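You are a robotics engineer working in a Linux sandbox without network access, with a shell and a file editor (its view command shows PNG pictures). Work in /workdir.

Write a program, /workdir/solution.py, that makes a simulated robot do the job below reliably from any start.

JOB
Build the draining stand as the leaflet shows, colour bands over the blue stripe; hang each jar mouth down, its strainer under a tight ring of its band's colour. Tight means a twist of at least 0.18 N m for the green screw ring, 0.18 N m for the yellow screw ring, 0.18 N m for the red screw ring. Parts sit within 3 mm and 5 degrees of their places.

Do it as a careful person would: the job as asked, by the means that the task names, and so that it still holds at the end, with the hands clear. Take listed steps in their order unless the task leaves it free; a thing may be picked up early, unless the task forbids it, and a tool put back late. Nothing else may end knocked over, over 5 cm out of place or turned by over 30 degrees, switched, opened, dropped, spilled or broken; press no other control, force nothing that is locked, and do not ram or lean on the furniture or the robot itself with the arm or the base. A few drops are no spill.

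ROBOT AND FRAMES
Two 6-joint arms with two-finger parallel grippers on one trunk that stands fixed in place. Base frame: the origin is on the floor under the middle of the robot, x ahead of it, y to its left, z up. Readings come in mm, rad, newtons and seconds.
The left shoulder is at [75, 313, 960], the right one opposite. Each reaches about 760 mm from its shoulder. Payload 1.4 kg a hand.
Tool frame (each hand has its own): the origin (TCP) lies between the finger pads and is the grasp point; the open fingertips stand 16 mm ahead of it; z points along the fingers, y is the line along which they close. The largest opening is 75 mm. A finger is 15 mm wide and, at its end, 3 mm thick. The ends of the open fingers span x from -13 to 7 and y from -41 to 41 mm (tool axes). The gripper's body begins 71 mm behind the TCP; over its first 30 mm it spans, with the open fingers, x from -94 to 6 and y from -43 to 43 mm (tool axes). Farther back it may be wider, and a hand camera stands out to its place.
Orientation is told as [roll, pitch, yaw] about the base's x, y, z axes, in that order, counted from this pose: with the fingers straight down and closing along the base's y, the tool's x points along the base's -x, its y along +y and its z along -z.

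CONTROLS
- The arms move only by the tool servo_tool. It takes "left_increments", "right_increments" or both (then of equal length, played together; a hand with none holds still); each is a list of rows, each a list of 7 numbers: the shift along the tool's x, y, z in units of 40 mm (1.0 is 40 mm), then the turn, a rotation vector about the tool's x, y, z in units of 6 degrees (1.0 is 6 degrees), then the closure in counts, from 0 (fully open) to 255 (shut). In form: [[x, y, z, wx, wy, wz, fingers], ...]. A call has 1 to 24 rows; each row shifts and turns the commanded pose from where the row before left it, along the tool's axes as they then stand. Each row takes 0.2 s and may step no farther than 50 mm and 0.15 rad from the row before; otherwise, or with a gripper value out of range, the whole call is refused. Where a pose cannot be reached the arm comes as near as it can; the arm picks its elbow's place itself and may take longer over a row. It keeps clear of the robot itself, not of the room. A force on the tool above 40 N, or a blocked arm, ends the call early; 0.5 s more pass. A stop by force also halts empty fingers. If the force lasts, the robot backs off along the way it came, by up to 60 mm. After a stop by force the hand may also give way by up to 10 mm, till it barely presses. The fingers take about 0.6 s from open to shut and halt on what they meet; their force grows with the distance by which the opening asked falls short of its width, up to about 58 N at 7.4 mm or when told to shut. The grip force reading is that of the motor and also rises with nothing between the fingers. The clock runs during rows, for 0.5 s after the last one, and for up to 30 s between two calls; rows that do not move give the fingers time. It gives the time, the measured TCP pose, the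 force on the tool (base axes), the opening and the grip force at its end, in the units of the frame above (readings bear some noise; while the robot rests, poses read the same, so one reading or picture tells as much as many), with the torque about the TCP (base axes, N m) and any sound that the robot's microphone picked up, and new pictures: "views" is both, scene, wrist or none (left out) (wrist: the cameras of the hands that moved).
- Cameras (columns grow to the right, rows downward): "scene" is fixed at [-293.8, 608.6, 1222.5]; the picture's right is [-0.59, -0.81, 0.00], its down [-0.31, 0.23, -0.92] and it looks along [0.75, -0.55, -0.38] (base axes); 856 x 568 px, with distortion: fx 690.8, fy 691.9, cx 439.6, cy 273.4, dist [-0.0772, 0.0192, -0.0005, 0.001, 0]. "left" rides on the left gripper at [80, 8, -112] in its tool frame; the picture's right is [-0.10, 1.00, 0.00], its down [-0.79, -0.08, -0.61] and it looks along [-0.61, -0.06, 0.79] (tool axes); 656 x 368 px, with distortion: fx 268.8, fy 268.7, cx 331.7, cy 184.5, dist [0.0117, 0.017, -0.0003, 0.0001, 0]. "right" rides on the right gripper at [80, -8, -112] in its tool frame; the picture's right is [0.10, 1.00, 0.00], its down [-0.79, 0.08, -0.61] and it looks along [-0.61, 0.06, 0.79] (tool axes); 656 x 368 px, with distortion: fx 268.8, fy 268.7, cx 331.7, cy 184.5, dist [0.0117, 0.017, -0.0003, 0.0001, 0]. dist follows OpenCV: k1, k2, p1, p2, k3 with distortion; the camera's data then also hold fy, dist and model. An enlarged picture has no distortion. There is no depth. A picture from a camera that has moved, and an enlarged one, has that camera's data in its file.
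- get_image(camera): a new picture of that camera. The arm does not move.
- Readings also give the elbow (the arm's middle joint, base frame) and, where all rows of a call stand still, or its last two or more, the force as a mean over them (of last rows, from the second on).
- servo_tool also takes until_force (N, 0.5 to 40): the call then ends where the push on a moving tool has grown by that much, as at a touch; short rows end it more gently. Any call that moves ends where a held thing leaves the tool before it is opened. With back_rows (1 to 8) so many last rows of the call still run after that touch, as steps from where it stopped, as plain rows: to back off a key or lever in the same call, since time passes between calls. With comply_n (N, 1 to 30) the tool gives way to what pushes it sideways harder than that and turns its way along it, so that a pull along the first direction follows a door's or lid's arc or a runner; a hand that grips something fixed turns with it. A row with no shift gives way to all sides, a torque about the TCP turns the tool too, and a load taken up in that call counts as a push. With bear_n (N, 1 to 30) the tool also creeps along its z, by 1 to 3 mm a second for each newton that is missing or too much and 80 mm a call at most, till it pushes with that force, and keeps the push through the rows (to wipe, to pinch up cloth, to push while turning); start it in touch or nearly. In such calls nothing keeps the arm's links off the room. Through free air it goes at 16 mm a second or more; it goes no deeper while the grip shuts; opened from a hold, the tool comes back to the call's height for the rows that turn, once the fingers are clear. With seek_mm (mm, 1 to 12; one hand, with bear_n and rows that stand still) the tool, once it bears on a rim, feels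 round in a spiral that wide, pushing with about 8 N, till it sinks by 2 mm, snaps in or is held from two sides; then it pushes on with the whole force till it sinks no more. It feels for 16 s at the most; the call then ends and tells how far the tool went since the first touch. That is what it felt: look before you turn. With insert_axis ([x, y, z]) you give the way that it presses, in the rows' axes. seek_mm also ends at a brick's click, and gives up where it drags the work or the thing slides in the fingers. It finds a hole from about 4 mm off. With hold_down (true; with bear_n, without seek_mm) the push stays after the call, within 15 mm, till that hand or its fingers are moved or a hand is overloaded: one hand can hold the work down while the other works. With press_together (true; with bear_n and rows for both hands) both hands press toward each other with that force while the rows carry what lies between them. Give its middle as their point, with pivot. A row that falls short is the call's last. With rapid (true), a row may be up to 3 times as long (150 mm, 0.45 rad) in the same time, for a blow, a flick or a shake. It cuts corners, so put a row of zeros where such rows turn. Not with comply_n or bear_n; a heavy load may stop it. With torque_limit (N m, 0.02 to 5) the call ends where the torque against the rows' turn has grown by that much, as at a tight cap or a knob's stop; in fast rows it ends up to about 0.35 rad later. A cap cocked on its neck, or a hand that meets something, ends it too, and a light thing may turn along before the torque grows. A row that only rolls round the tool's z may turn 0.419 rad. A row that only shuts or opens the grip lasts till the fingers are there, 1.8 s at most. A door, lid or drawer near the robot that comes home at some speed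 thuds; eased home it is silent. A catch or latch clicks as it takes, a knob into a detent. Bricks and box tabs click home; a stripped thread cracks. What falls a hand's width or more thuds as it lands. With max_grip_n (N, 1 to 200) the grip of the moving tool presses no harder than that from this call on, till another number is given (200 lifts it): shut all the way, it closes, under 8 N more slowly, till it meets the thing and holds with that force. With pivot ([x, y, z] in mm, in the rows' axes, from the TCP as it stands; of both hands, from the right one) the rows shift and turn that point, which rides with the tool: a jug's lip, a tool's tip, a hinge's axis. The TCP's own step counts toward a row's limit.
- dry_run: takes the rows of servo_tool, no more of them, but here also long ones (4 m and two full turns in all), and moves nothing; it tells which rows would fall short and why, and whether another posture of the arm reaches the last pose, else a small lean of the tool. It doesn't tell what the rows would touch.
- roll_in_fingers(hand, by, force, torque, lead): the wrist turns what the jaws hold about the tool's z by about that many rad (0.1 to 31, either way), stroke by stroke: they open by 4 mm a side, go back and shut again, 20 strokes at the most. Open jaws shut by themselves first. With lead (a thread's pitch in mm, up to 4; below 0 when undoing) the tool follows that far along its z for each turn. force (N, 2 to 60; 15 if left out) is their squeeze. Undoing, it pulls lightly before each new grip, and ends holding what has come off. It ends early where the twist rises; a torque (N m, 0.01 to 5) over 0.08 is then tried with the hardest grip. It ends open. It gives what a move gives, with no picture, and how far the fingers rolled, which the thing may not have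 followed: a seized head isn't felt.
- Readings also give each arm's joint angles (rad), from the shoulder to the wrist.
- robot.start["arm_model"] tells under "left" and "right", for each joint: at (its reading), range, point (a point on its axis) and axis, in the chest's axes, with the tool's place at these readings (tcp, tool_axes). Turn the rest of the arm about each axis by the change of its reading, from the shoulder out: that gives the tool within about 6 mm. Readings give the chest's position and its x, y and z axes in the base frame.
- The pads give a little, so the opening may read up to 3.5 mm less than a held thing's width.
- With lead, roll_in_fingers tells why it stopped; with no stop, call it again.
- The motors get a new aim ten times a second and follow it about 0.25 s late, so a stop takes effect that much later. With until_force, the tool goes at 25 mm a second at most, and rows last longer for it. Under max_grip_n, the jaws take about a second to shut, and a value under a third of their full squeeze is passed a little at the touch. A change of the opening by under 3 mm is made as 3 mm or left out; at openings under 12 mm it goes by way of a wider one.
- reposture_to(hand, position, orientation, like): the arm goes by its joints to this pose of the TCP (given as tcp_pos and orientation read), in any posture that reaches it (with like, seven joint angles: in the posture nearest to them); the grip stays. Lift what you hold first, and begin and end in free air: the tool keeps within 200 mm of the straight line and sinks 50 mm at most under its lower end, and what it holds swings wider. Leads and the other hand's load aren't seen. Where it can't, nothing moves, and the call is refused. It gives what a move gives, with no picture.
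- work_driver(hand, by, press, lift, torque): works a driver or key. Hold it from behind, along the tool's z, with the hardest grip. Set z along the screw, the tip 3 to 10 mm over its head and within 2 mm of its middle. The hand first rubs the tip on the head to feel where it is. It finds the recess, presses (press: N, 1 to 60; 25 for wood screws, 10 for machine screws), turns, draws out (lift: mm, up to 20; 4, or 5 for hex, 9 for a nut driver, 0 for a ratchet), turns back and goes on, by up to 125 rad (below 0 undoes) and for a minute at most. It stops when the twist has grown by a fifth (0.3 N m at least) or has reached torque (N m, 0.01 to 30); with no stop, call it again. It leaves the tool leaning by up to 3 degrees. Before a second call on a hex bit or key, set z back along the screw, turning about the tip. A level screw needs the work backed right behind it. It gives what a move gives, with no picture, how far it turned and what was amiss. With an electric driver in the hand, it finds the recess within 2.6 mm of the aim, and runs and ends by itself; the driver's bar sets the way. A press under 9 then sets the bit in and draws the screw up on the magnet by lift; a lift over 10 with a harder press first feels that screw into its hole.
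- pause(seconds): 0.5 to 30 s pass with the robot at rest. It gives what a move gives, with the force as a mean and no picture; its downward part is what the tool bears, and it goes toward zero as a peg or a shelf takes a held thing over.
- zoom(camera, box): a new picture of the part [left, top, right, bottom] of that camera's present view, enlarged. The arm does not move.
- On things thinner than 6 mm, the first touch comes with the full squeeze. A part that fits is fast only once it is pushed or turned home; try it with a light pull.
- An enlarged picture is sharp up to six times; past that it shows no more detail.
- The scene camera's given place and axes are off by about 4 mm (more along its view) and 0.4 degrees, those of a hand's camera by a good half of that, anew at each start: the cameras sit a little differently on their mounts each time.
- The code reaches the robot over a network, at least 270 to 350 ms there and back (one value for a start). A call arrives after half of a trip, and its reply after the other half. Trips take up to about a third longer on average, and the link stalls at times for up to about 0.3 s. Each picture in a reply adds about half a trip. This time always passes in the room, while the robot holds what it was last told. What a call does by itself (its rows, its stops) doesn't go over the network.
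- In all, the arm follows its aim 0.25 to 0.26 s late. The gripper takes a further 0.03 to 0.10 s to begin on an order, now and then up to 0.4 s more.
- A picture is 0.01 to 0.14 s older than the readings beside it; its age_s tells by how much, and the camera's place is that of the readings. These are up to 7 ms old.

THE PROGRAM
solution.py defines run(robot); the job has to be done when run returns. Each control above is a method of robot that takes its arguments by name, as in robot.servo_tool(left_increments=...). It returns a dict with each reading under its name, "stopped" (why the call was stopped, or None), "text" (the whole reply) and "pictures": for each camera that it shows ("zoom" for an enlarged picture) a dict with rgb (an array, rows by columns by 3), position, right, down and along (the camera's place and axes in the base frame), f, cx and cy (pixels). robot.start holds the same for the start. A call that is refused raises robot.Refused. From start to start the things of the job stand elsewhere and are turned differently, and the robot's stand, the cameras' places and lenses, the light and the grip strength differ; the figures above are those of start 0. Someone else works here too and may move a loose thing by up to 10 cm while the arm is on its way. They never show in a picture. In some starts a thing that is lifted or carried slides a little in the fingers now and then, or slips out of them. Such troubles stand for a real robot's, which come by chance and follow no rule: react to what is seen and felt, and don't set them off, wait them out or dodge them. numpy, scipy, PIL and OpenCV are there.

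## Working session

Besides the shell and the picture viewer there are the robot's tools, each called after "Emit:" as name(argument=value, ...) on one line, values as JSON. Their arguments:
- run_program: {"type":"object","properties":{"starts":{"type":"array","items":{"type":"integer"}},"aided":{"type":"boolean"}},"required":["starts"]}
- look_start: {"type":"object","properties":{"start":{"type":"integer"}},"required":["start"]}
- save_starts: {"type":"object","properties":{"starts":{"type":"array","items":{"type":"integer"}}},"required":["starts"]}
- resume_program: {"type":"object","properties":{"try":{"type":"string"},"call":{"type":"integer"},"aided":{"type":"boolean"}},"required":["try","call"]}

Start 0 reads:
time: 0.0
left_tcp_pos: [239.6, 486.4, 1004.9]
left_orientation: [0.019, 0.0, 0.002]
left_ft_force: [-0.1, 0.0, 0.4]
left_torque: [0.02, 0.04, -0.03]
left_grip_width: 74.9
left_gripper_force: 0.1
left_joint angles: [-0.688, 0.063, 0.0, 1.662, 1.405, 1.585, -0.686]
left_elbow: [88.0, 322.7, 1223.1]
right_tcp_pos: [280.4, -436.9, 1006.3]
right_orientation: [-0.014, -0.002, -0.004]
right_ft_force: [-0.4, -0.4, 0.3]
right_torque: [-0.03, 0.0, -0.04]
right_grip_width: 74.9
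right_gripper_force: 0.0
right_joint angles: [-0.471, 0.093, 0.0, 1.623, 1.417, 1.581, -0.468]
right_elbow: [100.0, -320.1, 1223.0]
chest position: [0.0, -0.1, 960.0]
chest axes: [[1.0, 0.0, 0.0], [0.0, 1.0, 0.0], [0.0, 0.0, 1.0]]
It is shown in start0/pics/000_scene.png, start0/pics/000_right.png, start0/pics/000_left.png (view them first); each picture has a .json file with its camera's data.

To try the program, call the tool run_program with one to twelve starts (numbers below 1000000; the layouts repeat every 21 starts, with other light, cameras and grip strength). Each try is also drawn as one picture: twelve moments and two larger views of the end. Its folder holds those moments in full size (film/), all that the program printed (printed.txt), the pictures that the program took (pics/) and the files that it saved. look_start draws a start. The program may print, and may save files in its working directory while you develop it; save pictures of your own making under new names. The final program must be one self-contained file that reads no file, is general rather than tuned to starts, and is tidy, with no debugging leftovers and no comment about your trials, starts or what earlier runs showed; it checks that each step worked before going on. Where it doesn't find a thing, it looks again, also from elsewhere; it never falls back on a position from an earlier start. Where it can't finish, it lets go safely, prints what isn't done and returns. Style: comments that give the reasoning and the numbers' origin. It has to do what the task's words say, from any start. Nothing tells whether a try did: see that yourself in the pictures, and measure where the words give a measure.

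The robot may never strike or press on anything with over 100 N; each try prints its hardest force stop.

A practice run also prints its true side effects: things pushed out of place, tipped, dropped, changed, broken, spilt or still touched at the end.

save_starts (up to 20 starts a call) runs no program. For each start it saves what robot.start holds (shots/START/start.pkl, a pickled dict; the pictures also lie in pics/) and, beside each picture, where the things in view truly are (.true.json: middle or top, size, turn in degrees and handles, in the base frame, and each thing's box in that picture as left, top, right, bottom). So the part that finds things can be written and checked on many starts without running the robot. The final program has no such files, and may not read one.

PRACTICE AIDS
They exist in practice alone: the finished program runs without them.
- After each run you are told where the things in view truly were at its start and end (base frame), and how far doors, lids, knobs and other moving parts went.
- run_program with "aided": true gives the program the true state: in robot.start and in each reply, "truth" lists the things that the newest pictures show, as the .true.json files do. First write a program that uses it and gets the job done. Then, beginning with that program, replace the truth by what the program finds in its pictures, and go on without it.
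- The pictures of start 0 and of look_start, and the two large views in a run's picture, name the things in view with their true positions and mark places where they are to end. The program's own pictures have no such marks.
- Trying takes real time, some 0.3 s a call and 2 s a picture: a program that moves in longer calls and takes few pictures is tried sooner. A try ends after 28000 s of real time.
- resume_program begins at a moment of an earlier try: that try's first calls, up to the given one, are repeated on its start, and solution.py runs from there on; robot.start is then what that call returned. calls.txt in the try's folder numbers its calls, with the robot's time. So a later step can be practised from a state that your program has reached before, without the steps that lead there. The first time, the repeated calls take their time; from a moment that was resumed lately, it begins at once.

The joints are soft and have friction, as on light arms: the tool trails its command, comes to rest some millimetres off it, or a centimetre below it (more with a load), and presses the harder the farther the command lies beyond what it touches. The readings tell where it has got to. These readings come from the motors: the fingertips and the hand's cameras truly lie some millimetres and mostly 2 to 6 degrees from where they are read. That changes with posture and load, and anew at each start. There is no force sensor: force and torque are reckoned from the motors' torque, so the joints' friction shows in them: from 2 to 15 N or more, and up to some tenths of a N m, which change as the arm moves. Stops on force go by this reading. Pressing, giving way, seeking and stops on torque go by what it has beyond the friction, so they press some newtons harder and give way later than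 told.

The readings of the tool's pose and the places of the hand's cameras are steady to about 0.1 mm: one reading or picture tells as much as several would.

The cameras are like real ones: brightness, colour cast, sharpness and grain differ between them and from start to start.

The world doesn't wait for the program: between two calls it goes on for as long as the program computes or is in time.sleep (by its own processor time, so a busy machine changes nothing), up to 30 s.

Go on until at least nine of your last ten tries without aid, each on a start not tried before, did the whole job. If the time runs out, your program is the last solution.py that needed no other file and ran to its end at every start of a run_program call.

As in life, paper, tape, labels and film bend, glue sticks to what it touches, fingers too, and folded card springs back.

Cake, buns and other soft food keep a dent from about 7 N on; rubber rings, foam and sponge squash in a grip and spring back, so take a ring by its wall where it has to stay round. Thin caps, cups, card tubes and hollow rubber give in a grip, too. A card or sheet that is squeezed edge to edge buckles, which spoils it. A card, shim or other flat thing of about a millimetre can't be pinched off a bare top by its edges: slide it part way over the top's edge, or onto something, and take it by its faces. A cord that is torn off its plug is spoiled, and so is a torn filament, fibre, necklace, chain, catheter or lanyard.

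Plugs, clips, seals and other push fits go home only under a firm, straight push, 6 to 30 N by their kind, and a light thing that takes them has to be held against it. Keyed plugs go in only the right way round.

```bash
cd /workdir; ls -laR . | head -50; nproc; free -g; python3 -c "import cv2, scipy, numpy; print(cv2.__version__, scipy.__version__, numpy.__version__)"; python3 --version
```

```text
.:
total 16
drwxr-xr-x  4 agent agent 4096 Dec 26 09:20 .
drwxr-xr-x 22 root  root  4096 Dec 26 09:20 ..
drwxr-xr-x  2 agent agent 4096 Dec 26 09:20 pics
drwxr-xr-x  3 agent agent 4096 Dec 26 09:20 start0

./pics:
total 8
drwxr-xr-x 2 agent agent 4096 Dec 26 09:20 .
drwxr-xr-x 4 agent agent 4096 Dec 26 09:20 ..

./start0:
total 12
drwxr-xr-x 3 agent agent 4096 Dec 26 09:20 .
drwxr-xr-x 4 agent agent 4096 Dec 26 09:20 ..
drwxr-xr-x 2 agent agent 4096 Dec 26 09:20 pics

./start0/pics:
total 1376
drwxr-xr-x 2 agent agent   4096 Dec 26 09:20 .
drwxr-xr-x 3 agent agent   4096 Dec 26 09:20 ..
-rw-r--r-- 1 agent agent    274 Jan  1  1970 000_left.json
-rw-r--r-- 1 agent agent 368411 Jan  1  1970 000_left.png
-rw-r--r-- 1 agent agent    275 Jan  1  1970 000_right.json
-rw-r--r-- 1 agent agent 319905 Jan  1  1970 000_right.png
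-rw-r--r-- 1 agent agent    275 Jan  1  1970 000_scene.json
-rw-r--r-- 1 agent agent 692439 Jan  1  1970 000_scene.png
2
               total        used        free      shared  buff/cache   available
Mem:               3           0           3           0           0           3
Swap:              0           0           0
4.12.0 1.16.1 2.3.5
Python 3.13.15
```

View /workdir/start0/pics/000_scene.png

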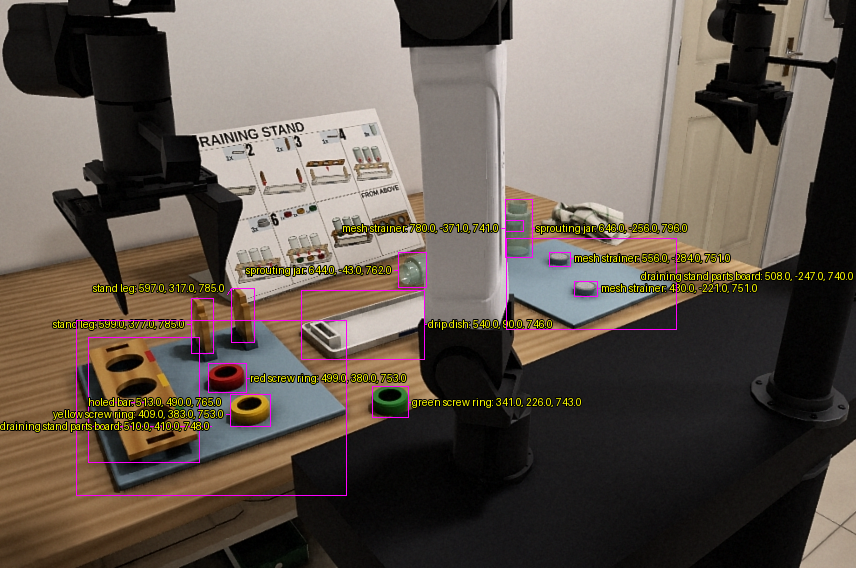

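View /workdir/start0/pics/000_right.png

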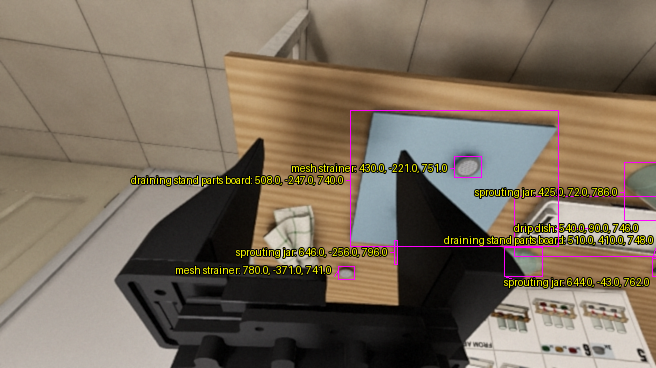

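View /workdir/start0/pics/000_left.png

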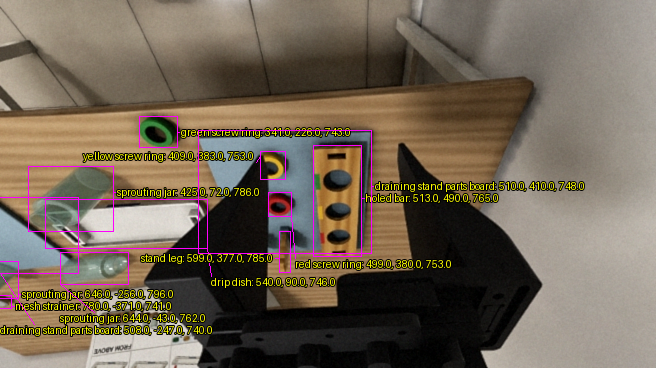

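Emit:
save_starts(starts=[0,1,2,3,4,5,6,7,8,9,10,11,12,13,14,15,16,17,18,19])

```text
shots/0: start.pkl, pics/000_scene.true.json, pics/000_right.true.json, pics/000_left.true.json
shots/1: start.pkl, pics/000_scene.true.json, pics/000_right.true.json, pics/000_left.true.json
shots/2: start.pkl, pics/000_scene.true.json, pics/000_right.true.json, pics/000_left.true.json
shots/3: start.pkl, pics/000_scene.true.json, pics/000_right.true.json, pics/000_left.true.json
shots/4: start.pkl, pics/000_scene.true.json, pics/000_right.true.json, pics/000_left.true.json
shots/5: start.pkl, pics/000_scene.true.json, pics/000_right.true.json, pics/000_left.true.json
shots/6: start.pkl, pics/000_scene.true.json, pics/000_right.true.json, pics/000_left.true.json
shots/7: start.pkl, pics/000_scene.true.json, pics/000_right.true.json, pics/000_left.true.json
shots/8: start.pkl, pics/000_scene.true.json, pics/000_right.true.json, pics/000_left.true.json
shots/9: start.pkl, pics/000_scene.true.json, pics/000_right.true.json, pics/000_left.true.json
shots/10: start.pkl, pics/000_scene.true.json, pics/000_right.true.json, pics/000_left.true.json
shots/11: start.pkl, pics/000_scene.true.json, pics/000_right.true.json, pics/000_left.true.json
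shots/12: start.pkl, pics/000_scene.true.json, pics/000_right.true.json, pics/000_left.true.json
shots/13: start.pkl, pics/000_scene.true.json, pics/000_right.true.json, pics/000_left.true.json
shots/14: start.pkl, pics/000_scene.true.json, pics/000_right.true.json, pics/000_left.true.json
shots/15: start.pkl, pics/000_scene.true.json, pics/000_right.true.json, pics/000_left.true.json
shots/16: start.pkl, pics/000_scene.true.json, pics/000_right.true.json, pics/000_left.true.json
shots/17: start.pkl, pics/000_scene.true.json, pics/000_right.true.json, pics/000_left.true.json
shots/18: start.pkl, pics/000_scene.true.json, pics/000_right.true.json, pics/000_left.true.json
shots/19: start.pkl, pics/000_scene.true.json, pics/000_right.true.json, pics/000_left.true.json
```

```bash
cd /workdir; cat start0/pics/*.json; ls -R shots | head -30
```

```text
{"position": [160.4, 492.3, 1117.3], "right": [0.0954, 0.9952, 0.0201], "down": [0.7871, -0.0879, 0.6105], "along": [0.6093, -0.0424, -0.7917], "f": 268.8, "cx": 331.7, "cy": 184.5, "fy": 268.7, "dist": [0.0117, 0.017, -0.0003, 0.0001, 0], "model": "radial", "age_s": 0.026}{"position": [201.0, -443.4, 1117.5], "right": [-0.0945, 0.9955, -0.0129], "down": [0.7862, 0.0825, 0.6125], "along": [0.6108, 0.0478, -0.7903], "f": 268.8, "cx": 331.7, "cy": 184.5, "fy": 268.7, "dist": [0.0117, 0.017, -0.0003, 0.0001, 0], "model": "radial", "age_s": 0.033}{"position": [-293.8, 608.6, 1222.5], "right": [-0.592, -0.8059, 0.0], "down": [-0.3066, 0.2252, -0.9248], "along": [0.7453, -0.5475, -0.3804], "f": 690.8, "cx": 439.6, "cy": 273.4, "fy": 691.9, "dist": [-0.0772, 0.0192, -0.0005, 0.001, 0], "model": "radial", "age_s": 0.029}shots:
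0
1
10
11
12
13
14
15
16
17
18
19
2
3
4
5
6
7
8
9

shots/0:
pics
start.pkl

shots/0/pics:
000_left.json
000_left.png
000_left.true.json
```

```bash
cd /workdir; cat shots/0/pics/000_scene.true.json; echo; cat shots/0/pics/000_left.true.json; echo; python3 -c "
import pickle
d=pickle.load(open('shots/0/start.pkl','rb'))
for k,v in d.items():
    if k=='pictures':
        for c,p in v.items():
            print(c,{a:(b if a!='rgb' else b.shape) for a,b in p.items()})
    else: print(k,repr(v))
"
```

```text
{"time_s": 0.0, "things": [{"name": "drip dish", "centre": [540.0, 90.0, 746.0], "size": [282.0, 108.0, 23.0], "yaw": -90.0, "tilt": 0, "foot_top_z": [735.0, 758.0], "box": [301, 290, 424, 359]}, {"name": "holed bar", "centre": [513.0, 490.0, 765.0], "size": [276.0, 74.0, 8.0], "yaw": -2.0, "tilt": 0, "foot_top_z": [761.0, 769.0], "box": [88, 337, 199, 462]}, {"name": "stand leg", "centre": [599.0, 377.0, 785.0], "size": [10.0, 50.0, 81.0], "yaw": -92.0, "tilt": 0, "foot_top_z": [745.0, 826.0], "box": [191, 298, 213, 353]}, {"name": "stand leg", "centre": [597.0, 317.0, 785.0], "size": [10.0, 50.0, 81.0], "yaw": -92.0, "tilt": 0, "foot_top_z": [745.0, 826.0], "box": [231, 288, 254, 342]}, {"name": "sprouting jar", "centre": [425.0, 72.0, 786.0], "size": [56.0, 56.0, 102.0], "yaw": -129.0, "tilt": 0, "foot_top_z": [735.0, 837.0]}, {"name": "mesh strainer", "centre": [556.0, -284.0, 751.0], "size": [38.0, 38.0, 13.0], "yaw": -175.0, "tilt": 0, "foot_top_z": [745.0, 758.0], "box": [549, 252, 570, 266]}, {"name": "sprouting jar", "centre": [646.0, -256.0, 796.0], "size": [56.0, 56.0, 102.0], "yaw": 46.0, "tilt": 0, "foot_top_z": [745.0, 847.0], "box": [505, 199, 532, 257]}, {"name": "mesh strainer", "centre": [780.0, -371.0, 741.0], "size": [38.0, 38.0, 13.0], "yaw": 47.0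, "tilt": 0, "foot_top_z": [735.0, 748.0], "box": [505, 220, 523, 231]}, {"name": "sprouting jar", "centre": [644.0, -43.0, 762.0], "size": [56.0, 56.0, 102.0], "yaw": 4.0, "tilt": 90, "foot_top_z": [724.0, 801.0], "box": [398, 252, 426, 287]}, {"name": "mesh strainer", "centre": [430.0, -221.0, 751.0], "size": [38.0, 38.0, 13.0], "yaw": -97.0, "tilt": 0, "foot_top_z": [745.0, 758.0], "box": [574, 281, 597, 296]}, {"name": "green screw ring", "centre": [341.0, 226.0, 743.0], "size": [46.0, 46.0, 16.0], "yaw": -156.0, "tilt": 0, "foot_top_z": [735.0, 751.0], "box": [372, 386, 408, 417]}, {"name": "yellow screw ring", "centre": [409.0, 383.0, 753.0], "size": [46.0, 46.0, 16.0], "yaw": -92.0, "tilt": 0, "foot_top_z": [745.0, 761.0], "box": [230, 394, 270, 426]}, {"name": "red screw ring", "centre": [499.0, 380.0, 753.0], "size": [46.0, 46.0, 16.0], "yaw": -92.0, "tilt": 0, "foot_top_z": [745.0, 761.0], "box": [208, 363, 246, 392]}, {"name": "draining stand parts board", "centre": [510.0, 410.0, 748.0], "size": [270.0, 300.0, 26.0], "yaw": -92.0, "tilt": 0, "foot_top_z": [735.0, 761.0], "box": [76, 320, 346, 495]}, {"name": "draining stand parts board", "centre": [508.0, -247.0, 740.0], "size": [270.0, 300.0, 10.0], "yaw": -88.0, "tilt": 0, "foot_top_z": [735.0, 745.0], "box": [506, 238, 676, 329]}]}
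{"time_s": 0.0, "things": [{"name": "drip dish", "centre": [540.0, 90.0, 746.0], "size": [282.0, 108.0, 23.0], "yaw": -90.0, "tilt": 0, "foot_top_z": [735.0, 758.0], "box": [45, 199, 207, 248]}, {"name": "holed bar", "centre": [513.0, 490.0, 765.0], "size": [276.0, 74.0, 8.0], "yaw": -2.0, "tilt": 0, "foot_top_z": [761.0, 769.0], "box": [313, 145, 361, 256]}, {"name": "stand leg", "centre": [599.0, 377.0, 785.0], "size": [10.0, 50.0, 81.0], "yaw": -92.0, "tilt": 0, "foot_top_z": [745.0, 826.0], "box": [279, 231, 290, 272]}, {"name": "stand leg", "centre": [597.0, 317.0, 785.0], "size": [10.0, 50.0, 81.0], "yaw": -92.0, "tilt": 0, "foot_top_z": [745.0, 826.0]}, {"name": "sprouting jar", "centre": [425.0, 72.0, 786.0], "size": [56.0, 56.0, 102.0], "yaw": -129.0, "tilt": 0, "foot_top_z": [735.0, 837.0], "box": [28, 166, 113, 231]}, {"name": "mesh strainer", "centre": [556.0, -284.0, 751.0], "size": [38.0, 38.0, 13.0], "yaw": -175.0, "tilt": 0, "foot_top_z": [745.0, 758.0]}, {"name": "sprouting jar", "centre": [646.0, -256.0, 796.0], "size": [56.0, 56.0, 102.0], "yaw": 46.0, "tilt": 0, "foot_top_z": [745.0, 847.0], "box": [-10, 261, 18, 298]}, {"name": "mesh strainer", "centre": [780.0, -371.0, 741.0], "size": [38.0, 38.0, 13.0], "yaw": 47.0, "tilt": 0, "foot_top_z": [735.0, 748.0], "box": [-11, 295, 11, 308]}, {"name": "sprouting jar", "centre": [644.0, -43.0, 762.0], "size": [56.0, 56.0, 102.0], "yaw": 4.0, "tilt": 90, "foot_top_z": [724.0, 801.0], "box": [60, 252, 128, 284]}, {"name": "mesh strainer", "centre": [430.0, -221.0, 751.0], "size": [38.0, 38.0, 13.0], "yaw": -97.0, "tilt": 0, "foot_top_z": [745.0, 758.0]}, {"name": "green screw ring", "centre": [341.0, 226.0, 743.0], "size": [46.0, 46.0, 16.0], "yaw": -156.0, "tilt": 0, "foot_top_z": [735.0, 751.0], "box": [139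, 116, 177, 147]}, {"name": "yellow screw ring", "centre": [409.0, 383.0, 753.0], "size": [46.0, 46.0, 16.0], "yaw": -92.0, "tilt": 0, "foot_top_z": [745.0, 761.0], "box": [260, 151, 285, 179]}, {"name": "red screw ring", "centre": [499.0, 380.0, 753.0], "size": [46.0, 46.0, 16.0], "yaw": -92.0, "tilt": 0, "foot_top_z": [745.0, 761.0], "box": [268, 192, 291, 216]}, {"name": "draining stand parts board", "centre": [510.0, 410.0, 748.0], "size": [270.0, 300.0, 26.0], "yaw": -92.0, "tilt": 0, "foot_top_z": [735.0, 761.0], "box": [198, 130, 371, 253]}, {"name": "draining stand parts board", "centre": [508.0, -247.0, 740.0], "size": [270.0, 300.0, 10.0], "yaw": -88.0, "tilt": 0, "foot_top_z": [735.0, 745.0], "box": [-9, 197, 78, 273]}]}
stopped None
text 'time: 0.0\nleft_tcp_pos: [239.6, 486.4, 1004.9]\nleft_orientation: [0.019, 0.0, 0.002]\nleft_ft_force: [-0.1, 0.0, 0.4]\nleft_torque: [0.02, 0.04, -0.03]\nleft_grip_width: 74.9\nleft_gripper_force: 0.1\nleft_joint angles: [-0.688, 0.063, 0.0, 1.662, 1.405, 1.585, -0.686]\nleft_elbow: [88.0, 322.7, 1223.1]\nright_tcp_pos: [280.4, -436.9, 1006.3]\nright_orientation: [-0.014, -0.002, -0.004]\nright_ft_force: [-0.4, -0.4, 0.3]\nright_torque: [-0.03, 0.0, -0.04]\nright_grip_width: 74.9\nright_gripper_force: 0.0\nright_joint angles: [-0.471, 0.093, 0.0, 1.623, 1.417, 1.581, -0.468]\nright_elbow: [100.0, -320.1, 1223.0]\nchest position: [0.0, -0.1, 960.0]\nchest axes: [[1.0, 0.0, 0.0], [0.0, 1.0, 0.0], [0.0, 0.0, 1.0]]'
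time 0.0
left_tcp_pos [239.6, 486.4, 1004.9]
left_orientation [0.019, 0.0, 0.002]
left_ft_force [-0.1, 0.0, 0.4]
left_torque [0.02, 0.04, -0.03]
left_grip_width 74.9
left_gripper_force 0.1
left_joint angles [-0.688, 0.063, 0.0, 1.662, 1.405, 1.585, -0.686]
left_elbow [88.0, 322.7, 1223.1]
right_tcp_pos [280.4, -436.9, 1006.3]
right_orientation [-0.014, -0.002, -0.004]
right_ft_force [-0.4, -0.4, 0.3]
right_torque [-0.03, 0.0, -0.04]
right_grip_width 74.9
right_gripper_force 0.0
right_joint angles [-0.471, 0.093, 0.0, 1.623, 1.417, 1.581, -0.468]
right_elbow [100.0, -320.1, 1223.0]
chest position [0.0, -0.1, 960.0]
chest axes [[1.0, 0.0, 0.0], [0.0, 1.0, 0.0], [0.0, 0.0, 1.0]]
scene {'position': array([-293.8,  608.6, 1222.5]), 'right': array([-0.592 , -0.8059,  0.    ]), 'down': array([-0.3066,  0.2252, -0.9248]), 'along': array([ 0.7453, -0.5475, -0.3804]), 'f': 690.8, 'cx': 439.6, 'cy': 273.4, 'fy': 691.9, 'dist': array([-0.0772,  0.0192, -0.0005,  0.001 ,  0.    ]), 'model': 'radial', 'age_s': 0.029, 'rgb': (568, 856, 3)}
right {'position': array([ 201. , -443.4, 1117.5]), 'right': array([-0.0945,  0.9955, -0.0129]), 'down': array([0.7862, 0.0825, 0.6125]), 'along': array([ 0.6108,  0.0478, -0.7903]), 'f': 268.8, 'cx': 331.7, 'cy': 184.5, 'fy': 268.7, 'dist': array([ 0.0117,  0.017 , -0.0003,  0.0001,  0.    ]), 'model': 'radial', 'age_s': 0.033, 'rgb': (368, 656, 3)}
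left {'position': array([ 160.4,  492.3, 1117.3]), 'right': array([0.0954, 0.9952, 0.0201]), 'down': array([ 0.7871, -0.0879,  0.6105]), 'along': array([ 0.6093, -0.0424, -0.7917]), 'f': 268.8, 'cx': 331.7, 'cy': 184.5, 'fy': 268.7, 'dist': array([ 0.0117,  0.017 , -0.0003,  0.0001,  0.    ]), 'model': 'radial', 'age_s': 0.026, 'rgb': (368, 656, 3)}
arm_model {'left': {'at': [-0.68766, 0.06353, 0.0, 1.66086, 1.40447, 1.58511, -0.68591], 'range': [[-2.58309, 3.01942], [-1.53589, 2.05949], [0.0, 0.0], [0.03491, 3.05433], [-1.53589, 1.53589], [0.03491, 3.10669], [-2.05949, 2.05949]], 'point': [[60.0, 300.0, -40.9], [75.5, 312.7, 0.0], [75.5, 312.7, 0.0], [88.4, 323.3, 263.5], [282.6, 482.8, 285.3], [313.8, 508.5, 211.8], [283.3, 484.1, 176.0]], 'axis': [[0.0, 0.0, -1.0], [-0.6347, 0.7727, 0.0], [0.0, 0.0, 0.0], [-0.6347, 0.7727, 0.0], [-0.6347, 0.7727, 0.0], [0.7727, 0.6347, 0.0126], [-0.0007, -0.0191, 0.9998]], 'slides': [False, False, False, False, False, False, False], 'tcp': [239.4, 486.5, 45.0], 'tool_axes': [[-1.0, -0.0018, -0.0007], [-0.0019, 0.9998, 0.0191], [0.0007, 0.0191, -0.9998]]}, 'right': {'at': [-0.47176, 0.09338, 0.0, 1.62246, 1.41721, 1.58214, -0.46862], 'range': [[-2.58309, 3.01942], [-1.53589, 2.05949], [0.0, 0.0], [0.03491, 3.05433], [-1.53589, 1.53589], [0.03491, 3.10669], [-2.05949, 2.05949]], 'point': [[60.0, -300.0, -40.9], [77.8, -309.1, 0.0], [77.8, -309.1, 0.0], [99.7, -320.2, 262.9], [323.4, -434.4, 286.8], [359.1, -452.6, 213.2], [324.0, -435.2, 177.5]], 'axis': [[0.0, 0.0, 1.0], [0.4545, 0.8907, 0.0], [0.0, 0.0, 0.0], [0.4545, 0.8907, 0.0], [0.4545, 0.8907, 0.0], [-0.8907, 0.4545, -0.0086], [0.0026, -0.014, -0.9999]], 'slides': [False, False, False, False, False, False, False], 'tcp': [280.4, -436.9, 46.4], 'tool_axes': [[-1.0, 0.0033, -0.0026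], [0.0033, 0.9999, -0.014], [0.0026, -0.014, -0.9999]]}}
```

Emit:
save_starts(starts=[20])

```text
shots/20: start.pkl, pics/000_scene.true.json, pics/000_right.true.json, pics/000_left.true.json
```

```bash
cd /workdir; python3 -c "
import json
for s in range(21):
    th={}
    d=json.load(open(f'shots/{s}/pics/000_scene.true.json'))
    print('start',s)
    for t in d['things']:
        print('   ',t['name'],t['centre'],t['size'],t['yaw'],t['tilt'],t['foot_top_z'], {k:v for k,v in t.items() if k not in ('name','centre','size','yaw','tilt','foot_top_z','box')})
" | head -180
```

```text
start 0
    drip dish [540.0, 90.0, 746.0] [282.0, 108.0, 23.0] -90.0 0 [735.0, 758.0] {}
    holed bar [513.0, 490.0, 765.0] [276.0, 74.0, 8.0] -2.0 0 [761.0, 769.0] {}
    stand leg [599.0, 377.0, 785.0] [10.0, 50.0, 81.0] -92.0 0 [745.0, 826.0] {}
    stand leg [597.0, 317.0, 785.0] [10.0, 50.0, 81.0] -92.0 0 [745.0, 826.0] {}
    sprouting jar [425.0, 72.0, 786.0] [56.0, 56.0, 102.0] -129.0 0 [735.0, 837.0] {}
    mesh strainer [556.0, -284.0, 751.0] [38.0, 38.0, 13.0] -175.0 0 [745.0, 758.0] {}
    sprouting jar [646.0, -256.0, 796.0] [56.0, 56.0, 102.0] 46.0 0 [745.0, 847.0] {}
    mesh strainer [780.0, -371.0, 741.0] [38.0, 38.0, 13.0] 47.0 0 [735.0, 748.0] {}
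    sprouting jar [644.0, -43.0, 762.0] [56.0, 56.0, 102.0] 4.0 90 [724.0, 801.0] {}
    mesh strainer [430.0, -221.0, 751.0] [38.0, 38.0, 13.0] -97.0 0 [745.0, 758.0] {}
    green screw ring [341.0, 226.0, 743.0] [46.0, 46.0, 16.0] -156.0 0 [735.0, 751.0] {}
    yellow screw ring [409.0, 383.0, 753.0] [46.0, 46.0, 16.0] -92.0 0 [745.0, 761.0] {}
    red screw ring [499.0, 380.0, 753.0] [46.0, 46.0, 16.0] -92.0 0 [745.0, 761.0] {}
    draining stand parts board [510.0, 410.0, 748.0] [270.0, 300.0, 26.0] -92.0 0 [735.0, 761.0] {}
    draining stand parts board [508.0, -247.0, 740.0] [270.0, 300.0, 10.0] -88.0 0 [735.0, 745.0] {}
start 1
    drip dish [403.0, 39.0, 746.0] [282.0, 108.0, 23.0] -90.0 0 [735.0, 758.0] {}
    holed bar [406.0, 437.0, 765.0] [276.0, 74.0, 8.0] 1.0 0 [761.0, 769.0] {}
    stand leg [498.0, 329.0, 785.0] [10.0, 50.0, 81.0] -89.0 0 [745.0, 826.0] {}
    stand leg [499.0, 269.0, 785.0] [10.0, 50.0, 81.0] -89.0 0 [745.0, 826.0] {}
    sprouting jar [592.0, -356.0, 786.0] [56.0, 56.0, 102.0] 91.0 0 [735.0, 837.0] {}
    mesh strainer [267.0, -58.0, 741.0] [38.0, 38.0, 13.0] 14.0 0 [735.0, 748.0] {}
    sprouting jar [519.0, -199.0, 796.0] [56.0, 56.0, 102.0] -54.0 0 [745.0, 847.0] {}
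    mesh strainer [303.0, 98.0, 741.0] [38.0, 38.0, 13.0] 176.0 0 [735.0, 748.0] {}
    sprouting jar [448.0, -374.0, 796.0] [56.0, 56.0, 102.0] -58.0 0 [745.0, 847.0] {}
    mesh strainer [304.0, -335.0, 751.0] [38.0, 38.0, 13.0] 14.0 0 [745.0, 758.0] {}
    green screw ring [264.0, 252.0, 753.0] [46.0, 46.0, 16.0] 32.0 0 [745.0, 761.0] {}
    yellow screw ring [308.0, 325.0, 753.0] [46.0, 46.0, 16.0] -89.0 0 [745.0, 761.0] {}
    red screw ring [398.0, 327.0, 753.0] [46.0, 46.0, 16.0] -89.0 0 [745.0, 761.0] {}
    draining stand parts board [404.0, -282.0, 740.0] [270.0, 300.0, 10.0] -92.0 0 [735.0, 745.0] {}
    draining stand parts board [407.0, 357.0, 748.0] [270.0, 300.0, 26.0] -89.0 0 [735.0, 761.0] {}
start 2
    drip dish [440.0, 140.0, 746.0] [282.0, 108.0, 23.0] -90.0 0 [735.0, 758.0] {}
    holed bar [410.0, 530.0, 765.0] [276.0, 74.0, 8.0] 0.0 0 [761.0, 769.0] {}
    stand leg [500.0, 420.0, 785.0] [10.0, 50.0, 81.0] -90.0 0 [745.0, 826.0] {}
    stand leg [500.0, 360.0, 785.0] [10.0, 50.0, 81.0] -90.0 0 [745.0, 826.0] {}
    sprouting jar [311.0, 2.0, 786.0] [56.0, 56.0, 102.0] -45.0 0 [735.0, 837.0] {}
    mesh strainer [609.0, -340.0, 741.0] [38.0, 38.0, 13.0] -36.0 0 [735.0, 748.0] {}
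    sprouting jar [349.0, -224.0, 796.0] [56.0, 56.0, 102.0] -131.0 0 [745.0, 847.0] {}
    mesh strainer [336.0, -358.0, 741.0] [38.0, 38.0, 13.0] 51.0 0 [735.0, 748.0] {}
    sprouting jar [349.0, -92.0, 796.0] [56.0, 56.0, 102.0] -95.0 0 [745.0, 847.0] {}
    mesh strainer [570.0, -200.0, 747.0] [38.0, 38.0, 13.0] 47.0 26 [729.0, 765.0] {}
    green screw ring [263.0, 268.0, 743.0] [46.0, 46.0, 16.0] 54.0 0 [735.0, 751.0] {}
    yellow screw ring [310.0, 420.0, 753.0] [46.0, 46.0, 16.0] -90.0 0 [745.0, 761.0] {}
    red screw ring [400.0, 420.0, 753.0] [46.0, 46.0, 16.0] -90.0 0 [745.0, 761.0] {}Traceback (most recent call last):
  File "<string>", line 8, in <module>
    print('   ',t['name'],t['centre'],t['size'],t['yaw'],t['tilt'],t['foot_top_z'], {k:v for k,v in t.items() if k not in ('name','centre','size','yaw','tilt','foot_top_z','box')})
                                      ~^^^^^^^^
KeyError: 'size'
```

```bash
cd /workdir; mkdir -p view; python3 -c "
from PIL import Image
im=Image.open('shots/0/pics/000_scene.png'); im.crop((170,90,450,320)).resize((1400,1150),Image.LANCZOS).save('view/a.png')
ims=[Image.open(f'shots/{s}/pics/000_scene.png') for s in range(1,7)]
W=Image.new('RGB',(856*2,568*3))
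for i,m in enumerate(ims): W.paste(m,(856*(i%2),568*(i//2)))
W.save('view/b.png')
"
```

```text
(no output)
```

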